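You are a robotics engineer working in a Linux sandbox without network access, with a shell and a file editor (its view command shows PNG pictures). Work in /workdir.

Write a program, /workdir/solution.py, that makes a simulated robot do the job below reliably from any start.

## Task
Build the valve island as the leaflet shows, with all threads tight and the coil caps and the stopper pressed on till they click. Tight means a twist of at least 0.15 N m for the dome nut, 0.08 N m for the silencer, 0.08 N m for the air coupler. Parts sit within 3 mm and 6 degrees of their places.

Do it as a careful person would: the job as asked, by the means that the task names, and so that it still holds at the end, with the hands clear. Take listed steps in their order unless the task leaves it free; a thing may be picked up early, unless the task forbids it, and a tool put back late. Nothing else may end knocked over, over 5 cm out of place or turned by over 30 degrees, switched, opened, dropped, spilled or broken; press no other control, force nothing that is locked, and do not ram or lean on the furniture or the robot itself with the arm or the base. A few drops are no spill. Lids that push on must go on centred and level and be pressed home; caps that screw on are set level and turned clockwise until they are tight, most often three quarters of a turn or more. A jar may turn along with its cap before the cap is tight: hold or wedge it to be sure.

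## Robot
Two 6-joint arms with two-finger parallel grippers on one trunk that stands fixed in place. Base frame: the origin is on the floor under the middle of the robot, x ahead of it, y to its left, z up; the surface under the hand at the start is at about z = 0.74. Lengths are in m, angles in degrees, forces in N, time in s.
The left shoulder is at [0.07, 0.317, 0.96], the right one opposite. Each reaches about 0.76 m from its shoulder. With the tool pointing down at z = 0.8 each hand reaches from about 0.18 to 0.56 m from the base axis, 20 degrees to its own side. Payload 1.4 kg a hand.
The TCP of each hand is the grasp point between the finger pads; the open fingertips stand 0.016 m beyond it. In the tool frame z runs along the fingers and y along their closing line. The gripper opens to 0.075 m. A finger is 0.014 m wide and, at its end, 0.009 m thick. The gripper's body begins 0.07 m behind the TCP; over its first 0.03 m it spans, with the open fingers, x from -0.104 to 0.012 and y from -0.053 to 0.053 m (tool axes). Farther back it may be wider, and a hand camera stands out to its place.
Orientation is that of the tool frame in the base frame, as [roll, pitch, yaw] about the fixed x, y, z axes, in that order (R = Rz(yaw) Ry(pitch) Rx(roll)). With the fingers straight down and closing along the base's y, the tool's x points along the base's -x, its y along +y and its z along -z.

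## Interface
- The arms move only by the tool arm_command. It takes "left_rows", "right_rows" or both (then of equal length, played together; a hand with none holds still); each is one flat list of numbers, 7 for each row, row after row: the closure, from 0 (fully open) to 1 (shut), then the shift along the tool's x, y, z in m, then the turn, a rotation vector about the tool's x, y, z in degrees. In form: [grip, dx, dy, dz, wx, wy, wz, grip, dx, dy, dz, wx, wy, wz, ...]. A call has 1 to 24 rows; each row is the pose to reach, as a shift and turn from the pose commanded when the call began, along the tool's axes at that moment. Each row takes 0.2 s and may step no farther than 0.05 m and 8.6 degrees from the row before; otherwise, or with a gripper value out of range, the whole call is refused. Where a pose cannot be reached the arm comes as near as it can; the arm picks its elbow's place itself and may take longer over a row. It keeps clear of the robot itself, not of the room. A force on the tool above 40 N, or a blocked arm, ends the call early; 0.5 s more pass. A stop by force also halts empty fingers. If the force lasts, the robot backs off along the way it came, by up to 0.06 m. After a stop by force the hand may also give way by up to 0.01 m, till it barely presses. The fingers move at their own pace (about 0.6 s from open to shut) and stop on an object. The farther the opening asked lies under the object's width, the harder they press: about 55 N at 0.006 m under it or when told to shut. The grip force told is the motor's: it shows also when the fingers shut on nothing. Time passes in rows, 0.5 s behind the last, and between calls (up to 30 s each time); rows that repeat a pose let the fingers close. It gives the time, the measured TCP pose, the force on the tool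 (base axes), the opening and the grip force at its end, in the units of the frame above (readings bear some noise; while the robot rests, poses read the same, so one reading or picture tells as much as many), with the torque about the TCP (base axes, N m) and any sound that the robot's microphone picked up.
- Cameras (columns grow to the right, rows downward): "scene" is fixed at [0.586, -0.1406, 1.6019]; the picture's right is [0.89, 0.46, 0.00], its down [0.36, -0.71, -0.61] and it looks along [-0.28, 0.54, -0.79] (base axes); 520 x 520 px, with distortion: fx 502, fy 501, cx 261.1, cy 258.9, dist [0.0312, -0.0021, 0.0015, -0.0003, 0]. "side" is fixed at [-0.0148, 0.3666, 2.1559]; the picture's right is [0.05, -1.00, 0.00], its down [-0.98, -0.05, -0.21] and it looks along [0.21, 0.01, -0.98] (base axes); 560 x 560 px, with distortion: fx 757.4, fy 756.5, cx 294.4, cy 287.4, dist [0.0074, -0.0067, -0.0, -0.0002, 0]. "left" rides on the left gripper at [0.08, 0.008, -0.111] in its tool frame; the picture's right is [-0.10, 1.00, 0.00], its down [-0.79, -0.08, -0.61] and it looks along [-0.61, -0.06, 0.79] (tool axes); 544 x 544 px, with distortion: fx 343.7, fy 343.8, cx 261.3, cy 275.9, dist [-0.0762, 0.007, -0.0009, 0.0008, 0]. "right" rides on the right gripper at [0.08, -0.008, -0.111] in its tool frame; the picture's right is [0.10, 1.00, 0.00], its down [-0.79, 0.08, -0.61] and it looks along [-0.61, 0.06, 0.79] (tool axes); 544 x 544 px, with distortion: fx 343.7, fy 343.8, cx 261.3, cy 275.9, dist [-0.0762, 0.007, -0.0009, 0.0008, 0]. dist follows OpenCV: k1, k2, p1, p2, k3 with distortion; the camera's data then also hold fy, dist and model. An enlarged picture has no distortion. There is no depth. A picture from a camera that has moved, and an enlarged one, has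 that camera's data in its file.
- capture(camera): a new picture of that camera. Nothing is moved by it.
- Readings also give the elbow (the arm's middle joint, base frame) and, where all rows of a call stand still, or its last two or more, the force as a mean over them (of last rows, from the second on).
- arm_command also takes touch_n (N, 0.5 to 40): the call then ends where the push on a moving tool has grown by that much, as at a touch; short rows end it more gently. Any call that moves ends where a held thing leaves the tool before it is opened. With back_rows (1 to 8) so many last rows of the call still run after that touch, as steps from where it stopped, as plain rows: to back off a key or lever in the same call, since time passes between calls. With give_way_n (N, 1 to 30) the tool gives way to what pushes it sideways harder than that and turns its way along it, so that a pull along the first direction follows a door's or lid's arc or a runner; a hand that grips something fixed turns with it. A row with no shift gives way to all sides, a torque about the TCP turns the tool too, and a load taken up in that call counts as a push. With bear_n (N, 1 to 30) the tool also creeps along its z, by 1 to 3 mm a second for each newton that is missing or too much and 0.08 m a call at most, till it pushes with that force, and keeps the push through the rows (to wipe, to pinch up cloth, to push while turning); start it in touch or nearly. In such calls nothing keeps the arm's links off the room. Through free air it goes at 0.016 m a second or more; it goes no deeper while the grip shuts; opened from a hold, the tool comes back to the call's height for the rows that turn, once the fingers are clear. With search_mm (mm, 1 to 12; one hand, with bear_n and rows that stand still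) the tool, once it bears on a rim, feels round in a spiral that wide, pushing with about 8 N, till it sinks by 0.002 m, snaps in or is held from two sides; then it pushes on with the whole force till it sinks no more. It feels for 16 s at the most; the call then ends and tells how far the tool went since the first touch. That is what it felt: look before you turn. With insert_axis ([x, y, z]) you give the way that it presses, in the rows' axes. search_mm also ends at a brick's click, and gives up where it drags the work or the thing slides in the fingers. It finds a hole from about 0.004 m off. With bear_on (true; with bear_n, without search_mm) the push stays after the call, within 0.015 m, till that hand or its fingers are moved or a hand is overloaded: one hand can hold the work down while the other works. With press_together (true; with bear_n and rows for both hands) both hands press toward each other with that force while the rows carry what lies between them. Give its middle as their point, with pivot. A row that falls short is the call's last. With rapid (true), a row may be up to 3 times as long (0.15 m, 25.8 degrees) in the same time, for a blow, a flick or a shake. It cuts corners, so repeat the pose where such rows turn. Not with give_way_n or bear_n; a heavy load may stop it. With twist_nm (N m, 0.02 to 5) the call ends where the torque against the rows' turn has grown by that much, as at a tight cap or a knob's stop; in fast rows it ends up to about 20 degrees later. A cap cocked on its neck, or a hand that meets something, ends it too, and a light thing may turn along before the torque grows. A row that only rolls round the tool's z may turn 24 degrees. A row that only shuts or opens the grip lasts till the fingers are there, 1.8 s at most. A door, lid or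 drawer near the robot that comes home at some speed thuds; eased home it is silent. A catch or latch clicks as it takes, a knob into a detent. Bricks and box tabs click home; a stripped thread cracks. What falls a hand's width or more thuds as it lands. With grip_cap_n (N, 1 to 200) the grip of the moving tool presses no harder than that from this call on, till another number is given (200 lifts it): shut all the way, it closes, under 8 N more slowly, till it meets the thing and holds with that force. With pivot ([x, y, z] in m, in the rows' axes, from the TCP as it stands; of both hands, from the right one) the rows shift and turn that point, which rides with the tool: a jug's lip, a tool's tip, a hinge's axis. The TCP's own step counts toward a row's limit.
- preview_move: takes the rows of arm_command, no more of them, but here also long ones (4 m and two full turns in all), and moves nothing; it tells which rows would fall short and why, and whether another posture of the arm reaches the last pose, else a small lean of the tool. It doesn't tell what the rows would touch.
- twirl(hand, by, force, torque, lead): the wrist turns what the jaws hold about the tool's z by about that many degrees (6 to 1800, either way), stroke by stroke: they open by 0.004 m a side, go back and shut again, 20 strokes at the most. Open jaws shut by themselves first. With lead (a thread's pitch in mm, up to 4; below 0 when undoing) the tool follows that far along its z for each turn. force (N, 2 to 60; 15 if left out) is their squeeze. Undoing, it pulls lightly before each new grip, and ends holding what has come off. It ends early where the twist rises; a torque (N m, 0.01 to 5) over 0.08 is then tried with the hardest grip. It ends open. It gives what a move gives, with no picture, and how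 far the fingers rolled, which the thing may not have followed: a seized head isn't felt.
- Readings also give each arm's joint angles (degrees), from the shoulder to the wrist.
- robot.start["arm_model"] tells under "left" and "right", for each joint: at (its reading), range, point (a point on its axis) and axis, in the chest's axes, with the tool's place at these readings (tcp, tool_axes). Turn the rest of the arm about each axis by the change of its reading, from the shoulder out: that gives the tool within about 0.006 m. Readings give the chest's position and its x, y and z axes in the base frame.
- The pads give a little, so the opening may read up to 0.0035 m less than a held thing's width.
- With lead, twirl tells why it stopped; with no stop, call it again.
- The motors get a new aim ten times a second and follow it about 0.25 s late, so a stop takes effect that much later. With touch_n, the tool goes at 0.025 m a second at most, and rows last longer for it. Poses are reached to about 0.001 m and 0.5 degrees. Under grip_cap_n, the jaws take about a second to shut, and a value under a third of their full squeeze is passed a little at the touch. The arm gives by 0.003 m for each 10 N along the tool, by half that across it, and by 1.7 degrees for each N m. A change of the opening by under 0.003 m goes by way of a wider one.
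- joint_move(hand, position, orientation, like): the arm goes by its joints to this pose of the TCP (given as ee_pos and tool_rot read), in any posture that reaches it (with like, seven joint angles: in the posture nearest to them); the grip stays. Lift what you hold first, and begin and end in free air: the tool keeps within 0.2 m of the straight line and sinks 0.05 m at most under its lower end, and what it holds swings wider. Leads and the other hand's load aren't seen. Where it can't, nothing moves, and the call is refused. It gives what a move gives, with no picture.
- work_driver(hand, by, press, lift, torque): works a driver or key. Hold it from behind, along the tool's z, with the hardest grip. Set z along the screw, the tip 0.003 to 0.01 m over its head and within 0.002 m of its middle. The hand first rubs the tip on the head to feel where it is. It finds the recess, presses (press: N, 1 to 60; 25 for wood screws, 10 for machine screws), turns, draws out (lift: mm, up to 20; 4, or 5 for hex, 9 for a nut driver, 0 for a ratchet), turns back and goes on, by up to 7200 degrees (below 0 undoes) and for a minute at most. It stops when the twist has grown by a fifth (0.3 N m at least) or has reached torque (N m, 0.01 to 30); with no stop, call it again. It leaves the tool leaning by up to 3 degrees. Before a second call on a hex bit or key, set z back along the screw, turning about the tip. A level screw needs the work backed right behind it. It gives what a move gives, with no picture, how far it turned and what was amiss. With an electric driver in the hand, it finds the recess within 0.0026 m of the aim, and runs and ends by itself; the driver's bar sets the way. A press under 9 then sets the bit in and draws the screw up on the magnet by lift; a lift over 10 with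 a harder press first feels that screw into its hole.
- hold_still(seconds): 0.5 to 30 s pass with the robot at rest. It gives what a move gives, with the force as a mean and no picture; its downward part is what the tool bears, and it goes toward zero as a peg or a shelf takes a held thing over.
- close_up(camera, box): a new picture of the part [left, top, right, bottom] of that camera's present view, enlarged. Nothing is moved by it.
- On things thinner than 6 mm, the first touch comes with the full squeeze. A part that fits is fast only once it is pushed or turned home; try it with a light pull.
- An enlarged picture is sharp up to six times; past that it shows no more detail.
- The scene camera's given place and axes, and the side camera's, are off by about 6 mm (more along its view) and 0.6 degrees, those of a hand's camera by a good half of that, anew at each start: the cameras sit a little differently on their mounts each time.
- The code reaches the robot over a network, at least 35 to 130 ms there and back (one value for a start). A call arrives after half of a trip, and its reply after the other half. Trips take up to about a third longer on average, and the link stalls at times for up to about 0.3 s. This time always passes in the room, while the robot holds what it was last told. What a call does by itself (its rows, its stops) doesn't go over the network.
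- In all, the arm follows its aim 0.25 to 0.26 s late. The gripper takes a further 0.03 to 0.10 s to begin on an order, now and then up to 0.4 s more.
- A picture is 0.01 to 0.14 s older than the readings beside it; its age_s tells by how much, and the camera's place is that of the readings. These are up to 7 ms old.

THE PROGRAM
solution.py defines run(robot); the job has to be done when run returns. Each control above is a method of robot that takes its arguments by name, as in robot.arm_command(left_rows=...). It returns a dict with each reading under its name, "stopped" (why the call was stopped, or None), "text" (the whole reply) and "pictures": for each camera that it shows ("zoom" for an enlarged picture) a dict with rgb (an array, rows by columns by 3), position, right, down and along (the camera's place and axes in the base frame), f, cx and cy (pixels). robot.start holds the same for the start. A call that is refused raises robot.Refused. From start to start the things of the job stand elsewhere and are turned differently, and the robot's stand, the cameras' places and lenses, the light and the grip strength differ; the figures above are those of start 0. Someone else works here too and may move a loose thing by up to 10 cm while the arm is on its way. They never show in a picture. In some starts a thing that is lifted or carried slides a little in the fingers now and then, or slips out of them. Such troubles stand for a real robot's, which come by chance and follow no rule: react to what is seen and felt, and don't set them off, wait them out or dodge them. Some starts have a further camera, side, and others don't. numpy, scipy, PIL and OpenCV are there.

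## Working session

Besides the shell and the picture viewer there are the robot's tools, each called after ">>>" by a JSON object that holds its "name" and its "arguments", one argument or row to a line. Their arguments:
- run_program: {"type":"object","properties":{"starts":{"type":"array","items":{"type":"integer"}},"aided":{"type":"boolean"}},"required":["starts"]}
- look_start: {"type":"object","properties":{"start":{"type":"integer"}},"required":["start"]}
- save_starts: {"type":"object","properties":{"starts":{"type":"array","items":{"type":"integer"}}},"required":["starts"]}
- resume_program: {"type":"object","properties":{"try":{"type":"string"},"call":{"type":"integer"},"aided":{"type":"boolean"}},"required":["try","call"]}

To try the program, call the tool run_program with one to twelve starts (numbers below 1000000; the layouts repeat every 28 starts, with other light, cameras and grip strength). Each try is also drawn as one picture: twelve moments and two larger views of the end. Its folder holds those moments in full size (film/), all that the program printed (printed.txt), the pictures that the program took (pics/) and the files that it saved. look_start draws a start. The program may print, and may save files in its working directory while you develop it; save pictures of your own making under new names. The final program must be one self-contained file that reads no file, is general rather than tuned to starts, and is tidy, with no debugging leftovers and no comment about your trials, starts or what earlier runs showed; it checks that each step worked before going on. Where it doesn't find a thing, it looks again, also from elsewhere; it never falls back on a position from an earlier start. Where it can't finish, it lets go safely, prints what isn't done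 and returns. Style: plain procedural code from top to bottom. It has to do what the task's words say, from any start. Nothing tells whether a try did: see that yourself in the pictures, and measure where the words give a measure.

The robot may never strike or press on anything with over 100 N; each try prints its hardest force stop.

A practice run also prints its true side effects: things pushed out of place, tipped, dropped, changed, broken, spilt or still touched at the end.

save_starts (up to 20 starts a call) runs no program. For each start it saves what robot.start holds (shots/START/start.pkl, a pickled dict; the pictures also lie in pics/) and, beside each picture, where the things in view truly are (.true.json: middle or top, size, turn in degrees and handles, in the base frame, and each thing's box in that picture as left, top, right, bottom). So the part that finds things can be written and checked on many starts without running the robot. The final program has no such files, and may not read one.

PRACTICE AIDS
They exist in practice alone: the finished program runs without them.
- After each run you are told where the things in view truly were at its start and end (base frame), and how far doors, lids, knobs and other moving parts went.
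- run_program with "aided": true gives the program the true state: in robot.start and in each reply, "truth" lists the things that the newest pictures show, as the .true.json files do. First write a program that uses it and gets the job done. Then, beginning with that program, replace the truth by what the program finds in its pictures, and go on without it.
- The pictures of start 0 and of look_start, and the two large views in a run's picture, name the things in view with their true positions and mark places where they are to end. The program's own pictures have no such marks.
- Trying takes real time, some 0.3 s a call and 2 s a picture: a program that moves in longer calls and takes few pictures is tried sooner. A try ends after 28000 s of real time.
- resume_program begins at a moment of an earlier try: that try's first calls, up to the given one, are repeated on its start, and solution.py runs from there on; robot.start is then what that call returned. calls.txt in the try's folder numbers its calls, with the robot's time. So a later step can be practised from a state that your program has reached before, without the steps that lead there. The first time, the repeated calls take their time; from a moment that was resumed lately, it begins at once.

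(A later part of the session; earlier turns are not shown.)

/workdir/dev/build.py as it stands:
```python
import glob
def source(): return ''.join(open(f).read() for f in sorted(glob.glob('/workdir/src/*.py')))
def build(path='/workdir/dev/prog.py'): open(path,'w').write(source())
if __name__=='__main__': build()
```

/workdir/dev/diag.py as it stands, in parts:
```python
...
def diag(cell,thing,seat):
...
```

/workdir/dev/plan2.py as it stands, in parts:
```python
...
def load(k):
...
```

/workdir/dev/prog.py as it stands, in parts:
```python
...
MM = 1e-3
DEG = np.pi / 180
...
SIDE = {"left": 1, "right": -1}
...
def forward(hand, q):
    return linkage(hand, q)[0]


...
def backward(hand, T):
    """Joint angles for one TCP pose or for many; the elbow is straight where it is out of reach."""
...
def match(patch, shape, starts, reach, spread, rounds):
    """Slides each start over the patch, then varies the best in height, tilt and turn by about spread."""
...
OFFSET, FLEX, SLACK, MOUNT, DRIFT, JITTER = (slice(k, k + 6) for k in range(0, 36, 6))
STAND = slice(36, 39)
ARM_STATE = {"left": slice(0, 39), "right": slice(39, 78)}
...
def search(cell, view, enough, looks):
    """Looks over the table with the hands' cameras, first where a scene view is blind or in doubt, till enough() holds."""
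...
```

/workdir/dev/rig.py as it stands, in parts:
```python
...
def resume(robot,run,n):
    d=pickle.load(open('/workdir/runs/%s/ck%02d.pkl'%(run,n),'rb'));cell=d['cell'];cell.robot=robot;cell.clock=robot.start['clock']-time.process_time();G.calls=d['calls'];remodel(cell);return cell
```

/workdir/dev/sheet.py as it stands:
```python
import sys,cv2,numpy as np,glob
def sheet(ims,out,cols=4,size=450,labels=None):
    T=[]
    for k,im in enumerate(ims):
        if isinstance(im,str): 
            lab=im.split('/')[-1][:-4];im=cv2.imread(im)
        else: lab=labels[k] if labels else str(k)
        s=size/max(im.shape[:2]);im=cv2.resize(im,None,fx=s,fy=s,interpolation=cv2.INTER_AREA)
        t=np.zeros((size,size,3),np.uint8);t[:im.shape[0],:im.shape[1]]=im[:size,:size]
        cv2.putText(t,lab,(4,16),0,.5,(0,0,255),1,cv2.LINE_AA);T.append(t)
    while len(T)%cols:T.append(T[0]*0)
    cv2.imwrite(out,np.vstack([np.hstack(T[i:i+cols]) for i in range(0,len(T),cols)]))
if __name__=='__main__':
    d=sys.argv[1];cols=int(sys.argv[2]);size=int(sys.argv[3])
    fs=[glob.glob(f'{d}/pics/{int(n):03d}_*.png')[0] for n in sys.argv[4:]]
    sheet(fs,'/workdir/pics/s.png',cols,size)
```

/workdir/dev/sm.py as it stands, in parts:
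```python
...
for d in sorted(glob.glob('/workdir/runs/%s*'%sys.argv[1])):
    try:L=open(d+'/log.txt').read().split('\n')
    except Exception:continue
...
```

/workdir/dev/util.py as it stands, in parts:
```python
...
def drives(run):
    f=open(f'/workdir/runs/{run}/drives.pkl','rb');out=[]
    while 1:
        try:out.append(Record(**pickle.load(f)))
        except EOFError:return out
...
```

>>> {"name": "run_program", "arguments": {
  "starts": [31,35,39,43,44,52]
}}

```text
start 31: the program ran to its end; ended at 893 s after 576 calls; force stops 2, the hardest at 40 N; side effects: none; picture: runs/029_start31/film.png
truly, at the start (base frame, m): valve manifold middle [0.408, -0.215, 0.776], turned -87.0 degrees; valve gasket middle [0.529, 0.102, 0.741], turned 167.0 degrees; air valve middle [0.644, -0.005, 0.764], turned -13.0 degrees; solenoid coil middle [0.678, -0.467, 0.753], turned -142.0 degrees; valve gasket middle [0.443, 0.244, 0.741], turned 92.0 degrees; air valve middle [0.505, -0.014, 0.764], turned -134.0 degrees; solenoid coil middle [0.552, -0.299, 0.753], turned 178.0 degrees; valve gasket middle [0.329, -0.207, 0.741], turned 5.0 degrees; air valve middle [0.608, 0.105, 0.764], turned -151.0 degrees; solenoid coil middle [0.493, -0.42, 0.753], turned 122.0 degrees; clamp bar middle [0.673, -0.171, 0.744], turned 100.0 degrees; coil cap middle [0.675, -0.351, 0.747], turned 144.0 degrees; coil cap middle [0.402, -0.613, 0.747], turned -177.0 degrees; coil cap middle [0.379, -0.395, 0.747], turned 96.0 degrees; dome nut middle [0.32, -0.374, 0.746], turned 60.0 degrees; dome nut middle [0.374, -0.049, 0.746], turned 59.0 degrees
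truly, at the end (base frame, m): valve manifold middle [0.408, -0.215, 0.776], turned -87.0 degrees; valve gasket middle [0.396, -0.216, 0.765], turned 94.0 degrees; air valve middle [0.412, -0.261, 0.791], turned -87.0 degrees; solenoid coil middle [0.678, -0.467, 0.753], turned -142.0 degrees; valve gasket middle [0.398, -0.261, 0.765], turned 92.0 degrees; air valve middle [0.409, -0.215, 0.791], turned -87.0 degrees; solenoid coil middle [0.552, -0.299, 0.753], turned 178.0 degrees; valve gasket middle [0.394, -0.17, 0.765], turned -87.0 degrees; air valve middle [0.406, -0.169, 0.791], turned -87.0 degrees; solenoid coil middle [0.493, -0.42, 0.753], turned 122.0 degrees; clamp bar middle [0.7, -0.161, 0.744], turned 108.0 degrees; coil cap middle [0.675, -0.351, 0.747], turned 144.0 degrees; coil cap middle [0.402, -0.613, 0.747], turned -177.0 degrees; coil cap middle [0.379, -0.395, 0.747], turned 96.0 degrees; dome nut middle [0.32, -0.374, 0.746], turned 60.0 degrees; dome nut middle [0.374, -0.049, 0.746], turned 59.0 degrees
gasket: a pose was out of reach
valve: the fingers missed the valve
valve: a pose was out of reach
valve: a pose was out of reach
valve: stopped in row 6 (right hand): the arm was blocked (hand on something outside); the commanded pose is now the measured one
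valve: a pose was out of reach
valve: a pose was out of reach
valve: stopped in row 3 (right hand): the force on the tool passed its limit at 40 N (the readings are from after the stop); the commanded pose is now the measured one
bar: the fingers are held up on their way down
bar: the fingers are held up on their way down
bar: a pose was out of reach
bar: a pose was out of reach
bar: the fingers missed the bar
bar: the fingers are held up on their way down
bar: the fingers are held up on their way down
bar: the fingers are held up on their way down
bar: the fingers are held up on their way down
bar: the fingers are held up on their way down
bar: the fingers are held up on their way down
Giving up: the bar could not be fitted
Not done: bar, nut, nut, coil, coil, coil, cap, cap, cap, silencer, silencer, coupler, stopper

start 35: the program ran to its end; ended at 2172 s after 1088 calls; force stops 1, the hardest at 40 N; side effects: none; picture: runs/029_start35/film.png
truly, at the start (base frame, m): valve manifold middle [0.356, 0.414, 0.776], turned -87.0 degrees; valve gasket middle [0.619, 0.52, 0.741], turned -146.0 degrees; air valve middle [0.494, 0.656, 0.764], turned 130.0 degrees; solenoid coil middle [0.269, 0.465, 0.753], turned 76.0 degrees; valve gasket middle [0.535, 0.431, 0.741], turned 5.0 degrees; air valve middle [0.269, 0.559, 0.764], turned 4.0 degrees; solenoid coil middle [0.405, 0.067, 0.753], turned -159.0 degrees; valve gasket middle [0.54, 0.755, 0.741], turned 144.0 degrees; air valve middle [0.529, 0.57, 0.764], turned 135.0 degrees; solenoid coil middle [0.268, 0.308, 0.753], turned -16.0 degrees; clamp bar middle [0.475, 0.41, 0.758], turned -90.0 degrees; coil cap middle [0.268, 0.015, 0.747], turned -43.0 degrees; coil cap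 middle [0.358, 0.093, 0.747], turned 87.0 degrees; coil cap middle [0.486, 0.291, 0.747], turned -110.0 degrees; dome nut middle [0.275, 0.097, 0.746], turned -51.0 degrees; dome nut middle [0.515, 0.501, 0.746], turned 156.0 degrees
truly, at the end (base frame, m): valve manifold middle [0.36, 0.413, 0.776], turned -85.0 degrees; valve gasket middle [0.345, 0.457, 0.765], turned -85.0 degrees; air valve middle [0.362, 0.413, 0.791], turned -85.0 degrees; solenoid coil middle [0.395, 0.369, 0.792], turned -87.0 degrees; valve gasket middle [0.349, 0.412, 0.765], turned 95.0 degrees; air valve middle [0.357, 0.458, 0.791], turned -85.0 degrees; solenoid coil middle [0.387, 0.461, 0.792], turned -84.0 degrees; valve gasket middle [0.352, 0.366, 0.765], turned 95.0 degrees; air valve middle [0.366, 0.367, 0.791], turned -85.0 degrees; solenoid coil middle [0.391, 0.415, 0.792], turned -86.0 degrees; clamp bar middle [0.348, 0.412, 0.801], turned -85.0 degrees; coil cap middle [0.39, 0.369, 0.812], turned 18.0 degrees; coil cap middle [0.381, 0.46, 0.812], turned 149.0 degrees; coil cap middle [0.385, 0.415, 0.812], turned -98.0 degrees; dome nut middle [0.342, 0.491, 0.811], turned -116.0 degrees; dome nut middle [0.356, 0.332, 0.811], turned -118.0 degrees
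gasket: the fingers are held up on their way down
nut: the fingers missed the nut
nut: stopped in row 2 (left hand): the force on the tool passed its limit at 40 N (the readings are from after the stop); the commanded pose is now the measured one
nut: the fingers are held up on their way down
nut: the fingers are held up on their way down
The valve island is built.

start 39: the program ran to its end; ended at 931 s after 539 calls; force stops 4, the hardest at 40 N; side effects: none; picture: runs/029_start39/film.png
truly, at the start (base frame, m): valve manifold middle [0.451, -0.077, 0.776], turned -46.0 degrees; valve gasket middle [0.293, 0.289, 0.741], turned 159.0 degrees; air valve middle [0.325, -0.078, 0.764], turned -119.0 degrees; solenoid coil middle [0.392, -0.134, 0.753], turned 14.0 degrees; valve gasket middle [0.428, 0.159, 0.741], turned 163.0 degrees; air valve middle [0.252, -0.015, 0.764], turned 0.0 degrees; solenoid coil middle [0.699, -0.231, 0.753], turned 118.0 degrees; valve gasket middle [0.462, 0.271, 0.741], turned 41.0 degrees; air valve middle [0.406, 0.35, 0.764], turned 31.0 degrees; solenoid coil middle [0.622, -0.28, 0.753], turned 3.0 degrees; clamp bar middle [0.305, 0.165, 0.744], turned -39.0 degrees; coil cap middle [0.586, -0.206, 0.747], turned 59.0 degrees; coil cap middle [0.612, -0.357, 0.747], turned 50.0 degrees; coil cap middle [0.451, -0.202, 0.747], turned 39.0 degrees; dome nut middle [0.74, -0.311, 0.746], turned 98.0 degrees; dome nut middle [0.516, -0.288, 0.746], turned -97.0 degrees
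truly, at the end (base frame, m): valve manifold middle [0.451, -0.077, 0.776], turned -46.0 degrees; valve gasket middle [0.474, -0.118, 0.765], turned 134.0 degrees; air valve middle [0.419, -0.043, 0.791], turned -46.0 degrees; solenoid coil middle [0.392, -0.134, 0.753], turned 14.0 degrees; valve gasket middle [0.442, -0.085, 0.765], turned 134.0 degrees; air valve middle [0.451, -0.076, 0.791], turned -46.0 degrees; solenoid coil middle [0.699, -0.23, 0.753], turned 113.0 degrees; valve gasket middle [0.41, -0.052, 0.765], turned -46.0 degrees; air valve middle [0.483, -0.109, 0.791], turned -46.0 degrees; solenoid coil middle [0.622, -0.28, 0.753], turned 3.0 degrees; clamp bar middle [0.442, -0.086, 0.802], turned -46.0 degrees; coil cap middle [0.586, -0.206, 0.747], turned 59.0 degrees; coil cap middle [0.625, -0.334, 0.747], turned 40.0 degrees; coil cap middle [0.451, -0.202, 0.747], turned 39.0 degrees; dome nut middle [0.74, -0.311, 0.746], turned 98.0 degrees; dome nut middle [0.387, -0.027, 0.811], turned 79.0 degrees
nut: stopped in row 18 (right hand): the force on the tool passed its limit at 40 N (the readings are from after the stop); the commanded pose is now the measured one
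nut: stopped in row 8 (right hand): the force on the tool passed its limit at 40 N (the readings are from after the stop); the commanded pose is now the measured one
nut: stopped in row 24 (right hand): the arm was blocked; the commanded pose is now the measured one
nut: the fingers missed the nut
nut: the fingers are held up on their way down
nut: stopped in row 24 (right hand): the force on the tool passed its limit at 40 N (the readings are from after the stop); the commanded pose is now the measured one
nut: stopped in row 1 (right hand): the arm was blocked; the commanded pose is now the measured one
nut: stopped in row 3 (right hand): the force on the tool passed its limit at 40 N (the readings are from after the stop); the commanded pose is now the measured one
Giving up: the nut could not be fitted
Not done: nut, coil, coil, coil, cap, cap, cap, silencer, silencer, coupler, stopper

start 43: the program ran to its end; ended at 1985 s after 1047 calls; force stops 1, the hardest at 40 N; side effects: none; picture: runs/029_start43/film.png
truly, at the start (base frame, m): valve manifold middle [0.34, 0.327, 0.776], turned -77.0 degrees; valve gasket middle [0.498, 0.525, 0.741], turned 35.0 degrees; air valve middle [0.283, 0.549, 0.764], turned 24.0 degrees; solenoid coil middle [0.57, 0.045, 0.753], turned 158.0 degrees; valve gasket middle [0.521, 0.616, 0.741], turned 18.0 degrees; air valve middle [0.389, 0.684, 0.764], turned -2.0 degrees; solenoid coil middle [0.335, -0.136, 0.753], turned -157.0 degrees; valve gasket middle [0.312, 0.678, 0.741], turned -154.0 degrees; air valve middle [0.628, 0.394, 0.764], turned 172.0 degrees; solenoid coil middle [0.358, 0.128, 0.753], turned -15.0 degrees; clamp bar middle [0.612, 0.596, 0.744], turned -111.0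 degrees; coil cap middle [0.371, -0.009, 0.747], turned 99.0 degrees; coil cap middle [0.549, 0.14, 0.747], turned -113.0 degrees; coil cap middle [0.628, 0.301, 0.747], turned -26.0 degrees; dome nut middle [0.32, 0.146, 0.746], turned 87.0 degrees; dome nut middle [0.433, 0.076, 0.746], turned -70.0 degrees
truly, at the end (base frame, m): valve manifold middle [0.34, 0.328, 0.776], turned -77.0 degrees; valve gasket middle [0.328, 0.325, 0.765], turned -77.0 degrees; air valve middle [0.342, 0.328, 0.791], turned -77.0 degrees; solenoid coil middle [0.38, 0.29, 0.792], turned -76.0 degrees; valve gasket middle [0.339, 0.28, 0.765], turned -77.0 degrees; air valve middle [0.331, 0.373, 0.791], turned -77.0 degrees; solenoid coil middle [0.36, 0.38, 0.792], turned -76.0 degrees; valve gasket middle [0.319, 0.37, 0.765], turned 103.0 degrees; air valve middle [0.351, 0.283, 0.791], turned -77.0 degrees; solenoid coil middle [0.37, 0.335, 0.792], turned -76.0 degrees; clamp bar middle [0.328, 0.325, 0.801], turned 103.0 degrees; coil cap middle [0.354, 0.378, 0.812], turned -179.0 degrees; coil cap middle [0.365, 0.334, 0.812], turned -88.0 degrees; coil cap middle [0.375, 0.289, 0.812], turned -31.0 degrees; dome nut middle [0.311, 0.403, 0.811], turned 119.0 degrees; dome nut middle [0.346, 0.247, 0.811], turned -64.0 degrees
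nut: the fingers are held up on their way down
silencer: the fingers are held up on their way down
The valve island is built.

start 44: the program ran to its end; ended at 2197 s after 1082 calls; force stops 0; side effects: none; picture: runs/029_start44/film.png
truly, at the start (base frame, m): valve manifold middle [0.355, 0.35, 0.776], turned -90.0 degrees; valve gasket middle [0.486, 0.623, 0.741], turned 66.0 degrees; air valve middle [0.372, 0.737, 0.764], turned 96.0 degrees; solenoid coil middle [0.432, 0.143, 0.753], turned 166.0 degrees; valve gasket middle [0.62, 0.537, 0.741], turned 98.0 degrees; air valve middle [0.265, 0.523, 0.764], turned 28.0 degrees; solenoid coil middle [0.36, 0.156, 0.753], turned 72.0 degrees; valve gasket middle [0.495, 0.473, 0.741], turned 156.0 degrees; air valve middle [0.462, 0.546, 0.764], turned 110.0 degrees; solenoid coil middle [0.258, 0.307, 0.753], turned -86.0 degrees; clamp bar middle [0.608, 0.226, 0.744], turned 85.0 degrees; coil cap middle [0.282, -0.078, 0.747], turned -63.0 degrees; coil cap middle [0.365, 0.076, 0.747], turned 25.0 degrees; coil cap middle [0.487, 0.055, 0.747], turned 128.0 degrees; dome nut middle [0.638, 0.25, 0.746], turned 151.0 degrees; dome nut middle [0.426, 0.347, 0.746], turned 58.0 degrees
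truly, at the end (base frame, m): valve manifold middle [0.352, 0.351, 0.776], turned -91.0 degrees; valve gasket middle [0.34, 0.351, 0.765], turned 89.0 degrees; air valve middle [0.353, 0.305, 0.791], turned -91.0 degrees; solenoid coil middle [0.384, 0.396, 0.792], turned -91.0 degrees; valve gasket middle [0.34, 0.305, 0.765], turned -91.0 degrees; air valve middle [0.354, 0.396, 0.791], turned -91.0 degrees; solenoid coil middle [0.384, 0.351, 0.792], turned -89.0 degrees; valve gasket middle [0.341, 0.397, 0.765], turned -91.0 degrees; air valve middle [0.354, 0.351, 0.791], turned -91.0 degrees; solenoid coil middle [0.382, 0.305, 0.792], turned -90.0 degrees; clamp bar middle [0.34, 0.351, 0.801], turned 89.0 degrees; coil cap middle [0.378, 0.35, 0.812], turned 12.0 degrees; coil cap middle [0.378, 0.396, 0.812], turned 69.0 degrees; coil cap middle [0.377, 0.305, 0.812], turned -146.0 degrees; dome nut middle [0.339, 0.271, 0.811], turned -144.0 degrees; dome nut middle [0.341, 0.431, 0.811], turned -60.0 degrees
The valve island is built.

start 52: the program ran to its end; ended at 2003 s after 1047 calls; force stops 0; side effects: none; picture: runs/029_start52/film.png
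truly, at the start (base frame, m): valve manifold middle [0.361, 0.357, 0.776], turned -89.0 degrees; valve gasket middle [0.38, 0.531, 0.741], turned 81.0 degrees; air valve middle [0.483, 0.692, 0.764], turned 18.0 degrees; solenoid coil middle [0.259, 0.499, 0.753], turned 61.0 degrees; valve gasket middle [0.462, 0.484, 0.741], turned -73.0 degrees; air valve middle [0.493, 0.574, 0.764], turned 39.0 degrees; solenoid coil middle [0.443, 0.092, 0.753], turned 119.0 degrees; valve gasket middle [0.354, 0.742, 0.741], turned -104.0 degrees; air valve middle [0.654, 0.415, 0.764], turned 162.0 degrees; solenoid coil middle [0.41, 0.169, 0.753], turned -164.0 degrees; clamp bar middle [0.329, 0.633, 0.75], turned 7.0 degrees; coil cap middle [0.28, 0.211, 0.747], turned -160.0 degrees; coil cap middle [0.467, 0.012, 0.747], turned 76.0 degrees; coil cap middle [0.289, 0.029, 0.747], turned 169.0 degrees; dome nut middle [0.508, 0.184, 0.746], turned -71.0 degrees; dome nut middle [0.303, 0.167, 0.746], turned 45.0 degrees
truly, at the end (base frame, m): valve manifold middle [0.359, 0.358, 0.776], turned -89.0 degrees; valve gasket middle [0.347, 0.358, 0.765], turned 91.0 degrees; air valve middle [0.361, 0.313, 0.791], turned -89.0 degrees; solenoid coil middle [0.39, 0.359, 0.792], turned -88.0 degrees; valve gasket middle [0.346, 0.404, 0.765], turned -89.0 degrees; air valve middle [0.359, 0.404, 0.791], turned -89.0 degrees; solenoid coil middle [0.391, 0.313, 0.792], turned -88.0 degrees; valve gasket middle [0.348, 0.312, 0.765], turned -89.0 degrees; air valve middle [0.36, 0.358, 0.791], turned -89.0 degrees; solenoid coil middle [0.389, 0.405, 0.792], turned -88.0 degrees; clamp bar middle [0.346, 0.358, 0.801], turned 91.0 degrees; coil cap middle [0.384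, 0.359, 0.812], turned -84.0 degrees; coil cap middle [0.385, 0.313, 0.812], turned 49.0 degrees; coil cap middle [0.383, 0.405, 0.812], turned -116.0 degrees; dome nut middle [0.349, 0.278, 0.811], turned 57.0 degrees; dome nut middle [0.345, 0.438, 0.811], turned 1.0 degrees
The valve island is built.
```

```bash
cd /workdir; python dev/sm.py 029
```

```text
029_start31 t=892/1143/106  open88 gas gas(e6) gas(r11 !143 a pose was out of reach<arrive,travel> s) val(!183 the fingers missed the valve<fetch,take> s !206 a pose was out of reach<arrive,travel> s) val(r10 !260 a pose was out of reach<arrive,travel> !261 stopped in row 6 (right hand): the arm was blo<free_hands,glide> s !274 a pose was out of reach<arrive,travel> !275 a pose was out of reach<survey,park> s r6 !306 stopped in row 3 (right hand): the force on th<take,close_in> s) val(r7) | bar r17 !387 the fingers are held up on their way down<fetch,take> s r18 !404 the fingers are held up on their way down<fetch,take> s r18 !421 a pose was out of reach<reach_grip,close_in> s r19 !434 a pose was out of reach<arrive,travel> s r20 r20 !457 the fingers missed the bar<fetch,take> s r21 !475 the fingers are held up on their way down<fetch,take> s r23 !492 the fingers are held up on their way down<fetch,take> s r24 r26 !511 the fingers are held up on their way down<fetch,take> s r24 !530 the fingers are held up on their way down<fetch,take> s r26 r28 r31 r28 !556 the fingers are held up on their way down<fetch,take> s r26 !573 the fingers are held up on their way down<fetch,take>
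029_start35 t=2172/3876/164  open57 gas gas gas(r11 !97 the fingers are held up on their way down<fetch,take> s) val val(r6) val(r6) bar nut(15x2313) nut(r9 s !403 the fingers missed the nut<fetch,take> !405 stopped in row 2 (left hand): the force on the<free_hands,glide> s r11 s e2 !514 the fingers are held up on their way down<screw_in,grip_seated> s !567 the fingers are held up on their way down<screw_in,grip_seated> s 23x2124) coi coi coi(r5) cap cap cap sil(11x1072) sil(9x1075) cou(10x1072) sto 
029_start39 t=931/1738/100  open92 gas gas(e2) gas val val val(r6) bar nut(16x2432) | nut r9 !386 stopped in row 18 (right hand): the force on t<arrive,travel> s r10 r10 !401 stopped in row 8 (right hand): the force on th<arrive,travel> s r12 !414 stopped in row 24 (right hand): the arm was bl<arrive,travel> s r13 r14 s s r15 r16 !451 the fingers missed the nut<fetch,take> s r16 !470 the fingers are held up on their way down<fetch,take> s r17 s s r17 r16 !502 stopped in row 24 (right hand): the force on t<arrive,travel> !504 stopped in row 1 (right hand): the arm was blo<survey,park> s r18 s r12 !521 stopped in row 3 (right hand): the force on th<arrive,travel> s r19
029_start43 t=1985/3641/133  open80 gas(e2) gas gas val val val(r8) bar(r9) nut(e3 15x2315) nut(!498 the fingers are held up on their way down<screw_in,grip_seated> s 16x2095) coi(e4) coi coi(r5 e2) cap cap cap sil(!812 the fingers are held up on their way down<screw_in,grip_seated> s 11x1080) sil(9x1084) cou(11x1079) sto 
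029_start44 t=2197/3819/162  open68 gas gas gas(r10) val val(r4) val(r6 e3) bar(r11) nut(15x2311) nut(21x2122) coi(e2) coi(r4) coi(r6) cap cap cap sil(11x1077) sil(9x1075) cou(10x1078) sto(r12 s r42 s e2) 
029_start52 t=2004/3549/129  open78 gas(e2) gas gas val val(r8 r7) val(r6) bar(r10 e4) nut(15x2305) nut(19x2103) coi coi(e2) coi cap cap cap sil(e2 11x1074) sil(8x1075) cou(e7 10x1072) sto 
```

View /workdir/runs/029_start44/film.png

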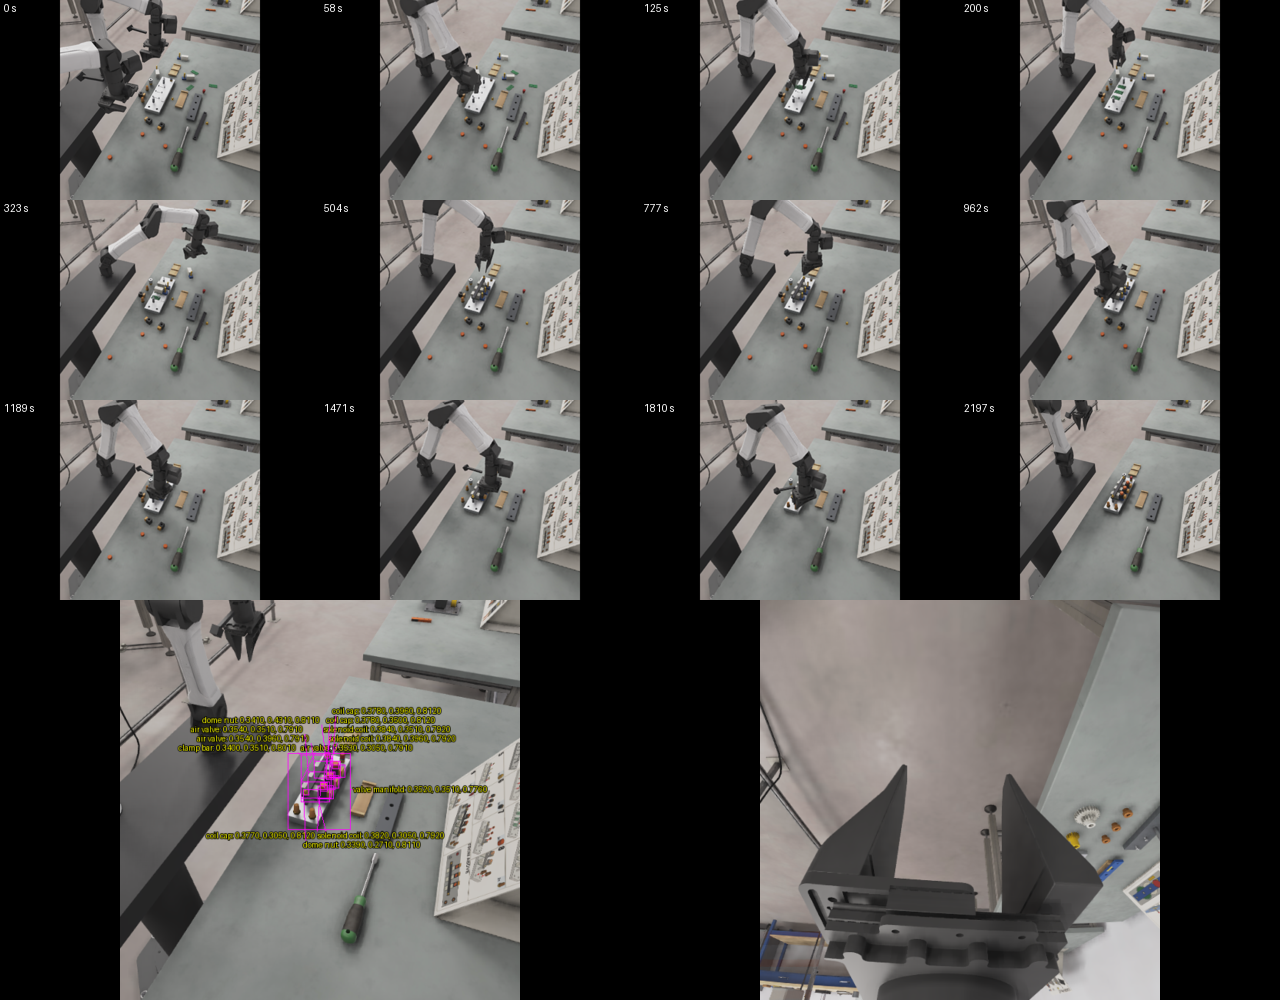

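```bash
cd /workdir; cat > dev/cl.py <<'E'
# cl.py RUN FROM TO [exclude regex]: log lines between two calls
import sys,re,glob
d=glob.glob('/workdir/runs/%s'%sys.argv[1].replace('_','_start'))[0];a,b=int(sys.argv[2]),int(sys.argv[3]);ex=sys.argv[4] if len(sys.argv)>4 else 'zzzz'
for l in open(d+'/log.txt'):
    m=re.match(r'\[(\d+) [^\]]*\] (.*)',l)
    if m and a<=int(m[1])<=b and not re.search(ex,m[2]):
        x=re.sub(r'(\.\d)\d(?=[ \]])',r'\1',m[2]);print(m[1],re.sub(r'\s+',' ',x).replace('[ ','[').replace(' ]',']').replace("{'free': False}",'').strip()[:150])
E
python dev/cl.py 029_39 380 415; python dev/cl.py 029_31 136 144;  python dev/cl.py 029_31 378 388; grep -h "out of reach" runs/029_start31/texts.txt | cut -c1-330 | head -8
```

```text
380 shut nut from 34.0 to 8.7 (10.0) site in tool [1.5 0.1 13.8]
381 STOP arm_command stopped in row 16 (right hand): the torque grew by the amount asked; the commanded pose is now the measured one
381 drive right 18 {'twist_nm': 0.2175} err [-1.1 1.8 -0.6] dq [0.8 0.3 -0.4 0.2 -0.1 4.8] F [1.3 1.9 1.6] Mz 0.0 w 8.6 z 82.8
381 turned 35 total 2432 twist 0.2 True off [-0.1 1.0 -0.3] [-0.0 -0.0] F [1.3 1.9 1.6] M [-0.1 -0.0 0.0] w 8.6
383 drive right 4 err [-3.9 -0.4 -10.8] dq [0.3 0.8 1.0 -0.9 -0.1 -0.0] F [-0.2 0.3 -0.5] Mz 0.0 w 25.9 z 97.5
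384 measure 153 work OK q 0.8 sup 663 strain 2.6 moved [-2.4 0.3 -0.5] [-0.0 0.0 0.3]
385 measure 154 nut OK q 0.8 sup 94 strain 1.9 moved [0.0 -0.5 0.1] [-1.5 0.3 2.9]
385 CHECK nut [-0.2 0.2 0.5] [1.4 0.4 2.9] manifold [-8.7 -21.9 -2.6]
385 DONE nut
385 WORK nut [80. -12.]
385 plan nut right cost 8.6 w 10 tilt 40 relay askew 0 nut [713. -340. -0.] up [-0. 0. 1.]
386 STOP arm_command stopped in row 18 (right hand): the force on the tool passed its limit at 40 N (the readings are from after the stop); the commanded 
386 MISHAP RuntimeError('stopped in row 18 (right hand): the force on the tool passed its limit at 40 N (the readings are from after the stop); the comman
386 RECOVER
388 drive right 25 err [2.0 -2.6 21.8] dq [2.7 0.6 -5.5 4.2 -3.7 -1.4] F [0.4 -1.2 0.9] Mz 0.0 w 34.0 z 285.6
397 STOCK 2 None gone [] new ['nut [713. -340. -0.] up [-0. 0. 1.]'] missing {}
397 WORK nut [80. -12.]
397 plan nut right cost 10.2 w 9 tilt 42 relay askew 0 nut [713. -340. -0.] up [-0. 0. 1.]
399 drive right 31 err [-1.1 9.9 -9.6] dq [0.9 0.7 0.5 -0.7 -0.7 -1.2] F [2.5 0.7 -1.] Mz 0.0 w 34.1 z 41.1
400 measure 155 nut OK q 0.6 sup 231 strain 24.2 moved [17.9 -4.9 2.6] [-0.0 -0.4 -0.1]
400 WORK nut [80. -12.]
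400 plan nut right cost 10.2 w 9 tilt 52 relay askew 0 nut [729. -343. 0.] up [-0. 0. 1.]
401 STOP arm_command stopped in row 8 (right hand): the force on the tool passed its limit at 40 N (the readings are from after the stop); the commanded p
401 MISHAP RuntimeError('stopped in row 8 (right hand): the force on the tool passed its limit at 40 N (the readings are from after the stop); the command
401 RECOVER
402 drive right 4 err [-0.1 5.7 4.9] dq [0.8 -2.5 4.2 -2.6 -1.4 -1.0] F [-9.2 0.1 -1.1] Mz -0.0 w 34.1 z 74.1
404 drive right 24 err [-1.6 11.6 -8.5] dq [-2.4 -2.5 4.2 -1.5 3.1 2.1] F [-0.2 -1.8 1.3] Mz 0.0 w 34.1 z 255.1 T
413 STOCK 3 None gone [] new ['nut [713. -340. -0.] up [-0. 0. 1.]'] missing {}
413 WORK nut [80. -12.]
413 plan nut right cost 12.4 w 9 tilt 48 relay askew 0 nut [713. -340. -0.] up [-0. 0. 1.]
414 STOP arm_command stopped in row 24 (right hand): the arm was blocked; the commanded pose is now the measured one
414 MISHAP RuntimeError('stopped in row 24 (right hand): the arm was blocked; the commanded pose is now the measured one') in ['fetch', 'take', 'hover_ove
414 RECOVER
415 drive right 22 err [4.8 -3.6 -3.5] dq [0.1 -0.4 1.2 -1.9 1.7 0.3] F [1.3 -1.9 0.6] Mz -0.0 w 32.7 z 259.5 T
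136 drive left 9 err [0.1 0.2 0.1] dq [0.0 -0.2 0.4 -0.4 -0.0 0.0] F [-0.3 0.6 1.1] Mz -0.0 w 23.1 z 36.0
137 measure 66 gasket OK q 0.7 sup 295 strain 0.3 moved [0.0 -0.1 -0.1] [0.0 0.0 0.0]
138 drive left 6 err [-1.9 0.5 0.7] dq [-0.0 -0.0 -0.0 0.5 -0.0 -0.0] F [-0.4 0.3 2.8] Mz 0.0 w 23.1 z 15.1
140 drive left 4 err [-0.5 0.7 0.6] dq [0.0 -0.1 0.1 0.1 0.0 -0.2] F [0.4 -0.3 -1.2] Mz 0.0 w 29.0 z 40.7
140 WORK gasket [46. -12.]
140 plan gasket right cost 7.4 w 48 tilt 25 gasket [429. 139. 0.] up [0. 0. 1.]
141 drive left 20 err [-1.5 0.7 0.0] dq [0.3 -0. 0. -0.2 0.1 0.2] F [0.7 0.9 0.5] Mz 0.0 w 29.0 z 269.4
143 MISHAP RuntimeError('a pose was out of reach') in ['fetch', 'take', 'hover_over', 'arrive', 'travel', 'drive']
143 RECOVER
144 drive right 4 err [-30.5 -26.3 -88.7] dq [-0. -2.2 21.9 -3.7 -0. 0.4] F [0.4 0.1 -0.2] Mz 0.0 w 71.6 z 94.6
378 drive right 4  err [-0.1 0.6 -0.2] dq [0.0 0.0 0.0 -0.0 0.0 0.0] F [-5.9 -1.3 6.] Mz -0.0 w 21.2 z 57.9
380 drive right 5 err [-3.3 1.4 -7.3] dq [0.3 0.3 2.1 -3.1 0.0 0.0] F [0.2 -0.3 -1.6] Mz 0.0 w 27.2 z 91.8
381 measure 132 work OK q 0.7 sup 675 strain 1.4 moved [0.3 -0.8 -0.7] [-0.1 -0.0 -0.1]
382 measure 133 valve OK q 0.8 sup 172 strain 0.5 moved [-0.1 0.6 -0.0] [0.3 -0.1 0.0]
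382 CHECK valve [-0.0 0.3 0.0] [0.2 -0.2 0.0] manifold [-5.3 8.2 1.2]
382 DONE valve
382 WORK bar [0. -12.]
382 plan bar right cost 17.2 w 16 tilt 21 relay askew 25 bar [676. -161. 0.] up [0. -0. 1.]
383 drive right 22 err [-24.0 -5.1 7.8] dq [-0.3 -6.9 11.2 -1.8 0.0 -0.0] F [-3.6 0.1 0.6] Mz 0.0 w 38.4 z 61.1
384 measure 134 bar OK q 0.8 sup 172 strain 7.2 moved [-0.6 -0.0 -4.9] [0.3 0.1 -0.1]
385 drive right 9 err [-5.1 -0.1 -2.4] dq [0.0 -2.4 5.4 -2.7 0. -0.0] F [-4.7 -0.1 0.4] Mz 0.0 w 38.4 z 29.0
386 measure 135 bar OK q 0.8 sup 184 strain 4.3 moved [-0.5 -1.0 -2.3] [0.0 0.1 -0.0]
387 drive right 6 err [-6.1 -0.5 7.1] dq [-0.1 -4.6 7.7 -2.5 0.4 0.3] F [-6.6 -1.5 4.9] Mz 0.0 w 38.5 z 24.8
387 MISHAP RuntimeError('the fingers are held up on their way down') in ['fetch', 'take', 'reach_grip']
387 RECOVER
388 drive right 4 err [0.9 -1.0 2.7] dq [-0.1 -1.1 1.9 -1.5 0.1 0.1] F [2.7 0.3 -0.5] Mz -0.0 w 38.4 z 59.5
right hand out of reach, approached as far as the arm can: row 7 (row 7: the arm can't take that pose from this posture; short by 0.011 m and 2.0 degrees)
left hand out of reach, approached as far as the arm can: row 15 (row 15: the arm can't take that pose from this posture; short by 0.011 m and 2.0 degrees)
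right hand out of reach, approached as far as the arm can: row 10 (row 10: the arm is stretched; short by 0.023 m and 2.0 degrees)
right hand out of reach, approached as far as the arm can: row 9 (row 9: the arm is stretched; short by 0.012 m and 1.0 degrees)
right hand out of reach, approached as far as the arm can: row 3 (row 3: the arm can't take that pose from this posture; short by 0.025 m and 2.0 degrees)
right hand out of reach, approached as far as the arm can: row 1 (row 1: the arm is stretched; short by 0.005 m and 0.0 degrees)
right hand out of reach, approached as far as the arm can: row 7 (row 7: the arm can't take that pose from this posture; short by 0.006 m and 1.0 degrees)
```

```bash
cd /workdir; cat > dev/t.py <<'E'
from util import *
for run in ('029_start31','029_start39','029_start35','029_start43','029_start44'):
    for n in ('00','06'):
        cell=pickle.load(open(f'/workdir/runs/{run}/ck{n}.pkl','rb'))['cell']
        for h in SIDE:
            x=cell.x[ARM_STATE[h]];P=np.sqrt(np.diag(cell.P))[ARM_STATE[h]]
            if n=='06':print(run,n,h,cell.arms[h].calibrated,'off',x[OFFSET]/DEG,'flex',x[FLEX]/DEG,'stand',x[STAND]/MM)
E
OMP_NUM_THREADS=1 python dev/t.py
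```

```text
029_start31 06 left True off [ 1.26  0.28 -1.16  2.21  1.62  1.91] flex [0.   0.06 0.14 0.34 0.35 0.  ] stand [ 1.59 -0.27  1.7 ]
029_start31 06 right True off [-0.12 -1.37  0.81 -2.71  2.56  0.71] flex [0.   0.1  0.03 0.76 0.07 0.  ] stand [ 0.49 -0.45  2.15]
029_start39 06 left True off [-3.06 -0.73 -0.17 -1.14  2.19 -1.5 ] flex [ 0.    0.05  0.25 -0.01  0.19  0.  ] stand [-0.14 -0.96  1.5 ]
029_start39 06 right True off [-2.48 -0.33 -0.19  7.09 -0.44  3.86] flex [ 0.    0.04  0.04  0.39 -0.04  0.  ] stand [ 1.83  0.19 -6.  ]
029_start35 06 left True off [-1.88 -0.66  0.32 -0.27  0.42 -2.05] flex [ 0.    0.05 -0.    0.42  0.25  0.  ] stand [ 1.3  -0.15  0.56]
029_start35 06 right False off [0. 0. 0. 0. 0. 0.] flex [0. 0. 0. 0. 0. 0.] stand [0. 0. 0.]
029_start43 06 left True off [ 2.82 -1.07  0.53  2.57 -1.53  1.08] flex [0.   0.05 0.01 0.61 0.74 0.  ] stand [ 0.99  0.34 -2.18]
029_start43 06 right True off [ 1.56  0.33  0.35 -0.79 -0.48 -2.16] flex [ 0.   -0.01  0.02 -0.    0.05  0.  ] stand [-0.11  0.11 -0.36]
029_start44 06 left True off [ 0.9  -0.65 -0.01  2.34  0.74 -1.29] flex [0.   0.05 0.02 0.33 0.14 0.  ] stand [ 0.33 -0.48 -2.5 ]
029_start44 06 right False off [ 2.2   0.35 -0.2  -0.77 -2.31  0.54] flex [ 0.    0.01 -0.01 -0.05  0.01  0.  ] stand [-0.06  0.03 -0.17]
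```

```bash
cd /workdir; cat > dev/t.py <<'E'
from util import *
rows=[]
for run in sorted(os.path.basename(d) for d in glob.glob('/workdir/runs/029*')+glob.glob('/workdir/runs/028*')):
    for d in drives(run):
        q=d.rows[-1][0]
        if q[2]<42*DEG and not d.opt and not d.rows[-1][1].any():
            c=backward(d.hand,d.aim1);rows.append((q[2]/DEG,c[2]/DEG,d.q1[2]/DEG,d.q0[2]/DEG,*((forward(d.hand,d.q1)-forward(d.hand,q))[:3,3]/MM),d.extra,int(run[-2:])))
rows=np.array(sorted(rows));print(len(rows),'wanted, commanded, got, from, err, extra');print(rows[::max(1,len(rows)//36)].round(1))
s=pickle.load(open('/workdir/shots/0/start.pkl','rb'));print([j['range'] for j in s['arm_model']['right']['joints']] if 'joints' in s['arm_model']['right'] else str(s['arm_model']['right'])[:900])
E
OMP_NUM_THREADS=1 python dev/t.py; python dev/cl.py 029_39 0 75 'drive' | cut -c1-110 | tail -22
```

```text
143 wanted, commanded, got, from, err, extra
[[  0.   13.8  21.9  17.2 -30.5 -26.4 -88.7   0.6  31. ]
 [ 21.   24.6  21.3  19.9   8.5   1.9   6.9   0.9  31. ]
 [ 23.8  22.1  24.3  30.2   0.8  -1.4   3.6   0.8  44. ]
 [ 25.5  26.3  69.7  22.2 -58.  -29.9  -5.9   0.9  35. ]
 [ 27.9  35.9  29.7  33.1  -2.   -1.3 -12.3   0.6  31. ]
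 [ 28.9  28.6  28.5  33.5  -0.4  -0.3  10.5   0.7  43. ]
 [ 29.3  34.2  29.3  33.6  -3.2   0.1  -7.1   0.6  31. ]
 [ 29.4  30.1  36.5  40.2  -9.2   7.   -0.3   0.7  39. ]
 [ 30.3  31.2  27.1  41.4   0.8  -0.2  -5.1   0.6  31. ]
 [ 31.   31.   31.5  28.8  -0.7  -0.3   0.8   0.6  31. ]
 [ 31.3  27.6  32.6  19.8  -2.3   0.2 -16.8   0.7  31. ]
 [ 31.6  35.   35.9  38.2  -0.1   5.7   4.9   0.6  39. ]
 [ 31.9  29.   37.3  51.3  -5.1  -0.2  -2.4   0.7  31. ]
 [ 32.2  32.8  33.3 124.2   1.3   3.3   6.    0.7  52. ]
 [ 32.9  33.8  34.4  34.3   2.5  -1.7  14.    0.6  43. ]
 [ 33.1  29.1  30.2  33.9   8.6   0.4  12.9   0.6  43. ]
 [ 33.7  39.8  33.9  36.5  -5.3  -0.9  -8.6   0.6  31. ]
 [ 33.9  20.7  28.4  19.9  -4.8  -3.1  -7.9   0.6  31. ]
 [ 34.2  33.5  34.2 102.4   1.7   1.    1.9   0.6  44. ]
 [ 34.3  41.2  41.   21.3  -1.4   2.5  -2.8   0.5  31. ]
 [ 34.7  17.   55.9  44.2 -24.1 -17.3 -23.7   0.6  31. ]
 [ 34.8  36.2  37.8  99.9  -2.    2.4   3.8   0.7  31. ]
 [ 34.9  34.9  34.3  36.3   0.3  -0.5   4.4   0.6  31. ]
 [ 35.7  35.9  36.3  35.3  -2.4   0.5  -8.1   0.6  31. ]
 [ 36.   35.   34.8  66.9   0.9   0.2  -0.6   0.6  22. ]
 [ 36.3  18.7  30.4  34.6   9.4   3.1  11.1   0.5  31. ]
 [ 36.5  37.5  37.   96.5  -1.2  10.   -9.7   0.6  39. ]
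 [ 37.2  45.7  42.9  27.7  -7.4  -1.1 -27.2   0.5  31. ]
 [ 37.3  36.4  37.  102.5  -1.4   0.8   2.2   0.6  52. ]
 [ 38.   40.6  36.5  29.3   2.6  -0.3   8.1   0.5  31. ]
 [ 38.2  39.   38.3  35.5  -1.8   0.3  -4.1   0.7  22. ]
 [ 38.4  38.4  37.6  37.6  -1.1  -0.9  -3.8   0.8  13. ]
 [ 38.6  38.7  37.7  37.6   1.3   0.9   2.4   0.6  13. ]
 [ 38.7  41.5  41.4  37.8  -3.9   2.2  -6.4   0.9  31. ]
 [ 38.9  37.3  37.5  41.7   2.1   2.7   9.5   0.6  39. ]
 [ 39.3  40.   39.3  38.3   0.1  -0.1   1.5   0.7  22. ]
 [ 39.4  38.7  50.5  53.1 -26.7  30.4  -1.4   0.6  39. ]
 [ 39.7  40.7  40.  100.9  -7.8  -2.2 -13.5   1.5  39. ]
 [ 39.8  38.9  39.1  41.7   0.8   0.   -1.4   0.6  44. ]
 [ 40.1  41.6  41.3 127.3  -3.1  -0.9 -10.2   0.7  43. ]
 [ 40.2  26.6  32.5  44.3 -17.3  -5.8   2.7   0.6  31. ]
 [ 40.6  33.5  42.5  29.4   1.   -1.1   2.7   0.6  31. ]
 [ 40.8  40.6  40.2 103.2   1.5   7.   -3.5   0.6  39. ]
 [ 41.1  40.8  41.1  41.3   0.3   0.3   5.1   0.5  43. ]
 [ 41.2  40.9  40.   41.4   2.4  -2.5   6.    0.6  31. ]
 [ 41.4  13.8  27.6 102.5   3.4 -10.4  -3.9   0.6  31. ]
 [ 41.5  41.7  42.5  40.1  -0.3   0.3   1.9   0.6  31. ]
 [ 41.7  34.4  39.1  42.6  -0.5   0.4  -0.3   0.6  31. ]]
38 measure 14 fingers OK q 0.5 sup 86 strain 0.1 moved [-0.0 0.0 -0.0] [0.0 0.1 0.0]
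39 measure 15 work OK q 0.7 sup 485 strain 14.1 moved [2.4 -3.4 7.3] [0.4 -0.7 -0.2]
42 measure 16 work OK q 0.7 sup 512 strain 5.2 moved [-2.8 0.5 0.0] [0.2 0.0 -0.1]
44 measure 17 work OK q 0.7 sup 546 strain 4.3 moved [1.1 -1.9 -2.4] [-0.2 -0.2 -0.0]
46 measure 18 work FAIL q 0.2 sup 134 strain -1.0 moved [0. 0. 0.] [0. 0. 0.]
48 measure 19 work OK q 0.8 sup 459 strain 4.1 moved [-1.6 1.4 1.8] [0.4 0.0 0.0]
51 measure 20 work OK q 0.7 sup 490 strain 0.7 moved [0.2 -0.0 -0.2] [0.0 -0.0 -0.1]
61 STOCK 1 None gone [] new 23 missing {}
61 OPENED
61 WORK gasket [-46. -12.]
61 plan gasket left cost 5.0 w 48 tilt 12 gasket [462. 256. -0.] up [-0. -0. 1.]
63 measure 21 gasket OK q 0.8 sup 154 strain 5.2 moved [-1.5 3.1 -1.8] [0.3 0.1 -0.0]
65 measure 22 gasket OK q 0.7 sup 364 strain 2.2 moved [-0.3 0.1 -0.8] [0.1 0.0 0.0]
67 shut gasket from 68.9 to 47.3 (48.0) site in tool [0.4 0.3 15.0]
69 measure 23 gasket OK q 0.7 sup 187 strain 1.4 moved [-0.1 0.0 -0.7] [-0.0 -0.1 -0.0]
71 measure 24 work OK q 0.7 sup 509 strain 3.3 moved [0.0 -0.3 1.2] [-0.1 -0.1 -0.0]
72 measure 25 work OK q 0.7 sup 806 strain 17.5 moved [0.1 0.0 0.3] [-0.0 -0.0 0.0]
72 measure 26 gasket OK q 0.7 sup 253 strain 0.8 moved [0.2 -0.0 -0.2] [-0.1 -0.0 -0.1]
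72 seat off [-2.5 0.6 29.2] [3.4 0.7 0.3] F [0.7 0.7 1.] M [0.0 0.0 0.0] w 47.3
74 measure 27 work OK q 0.7 sup 738 strain 4.0 moved [0.4 -0.7 -0.2] [-0.0 -0.0 -0.0]
74 measure 28 gasket OK q 0.7 sup 240 strain 0.4 moved [0.1 -0.0 -0.1] [-0.0 -0.0 -0.0]
74 seat off [-0.3 0.3 20.2] [1.2 0.2 0.0] F [-0.2 0.2 0.4] M [0. -0.0 0.0] w 47.3Traceback (most recent call last):
  File "/workdir/dev/t.py", line 9, in <module>
    s=pickle.load(open('/workdir/shots/0/start.pkl','rb'));print([j['range'] for j in s['arm_model']['right']['joints']] if 'joints' in s['arm_model']['right'] else str(s['arm_model']['right'])[:900])
                                                                                                                                        ~^^^^^^^^^^^^^
KeyError: 'arm_model'
```

```bash
cd /workdir; python - <<'E'
import cv2,glob,numpy as np
f=sorted(glob.glob('/workdir/runs/029_start39/film/*'));print([x.split('/')[-1] for x in f])
ims=[cv2.resize(cv2.imread(x),(480,480)) for x in (f[0],f[-4])]+[cv2.resize(cv2.imread(glob.glob('/workdir/runs/029_start39/m/155_*.jpg')[0]),(480,480))]
cv2.imwrite('/workdir/dev/v.png',np.hstack(ims))
E
```

```text
['00_0s.png', '01_47s.png', '02_73s.png', '03_117s.png', '04_150s.png', '05_222s.png', '06_286s.png', '07_400s.png', '08_501s.png', '09_691s.png', '10_807s.png', '11_931s.png']
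```

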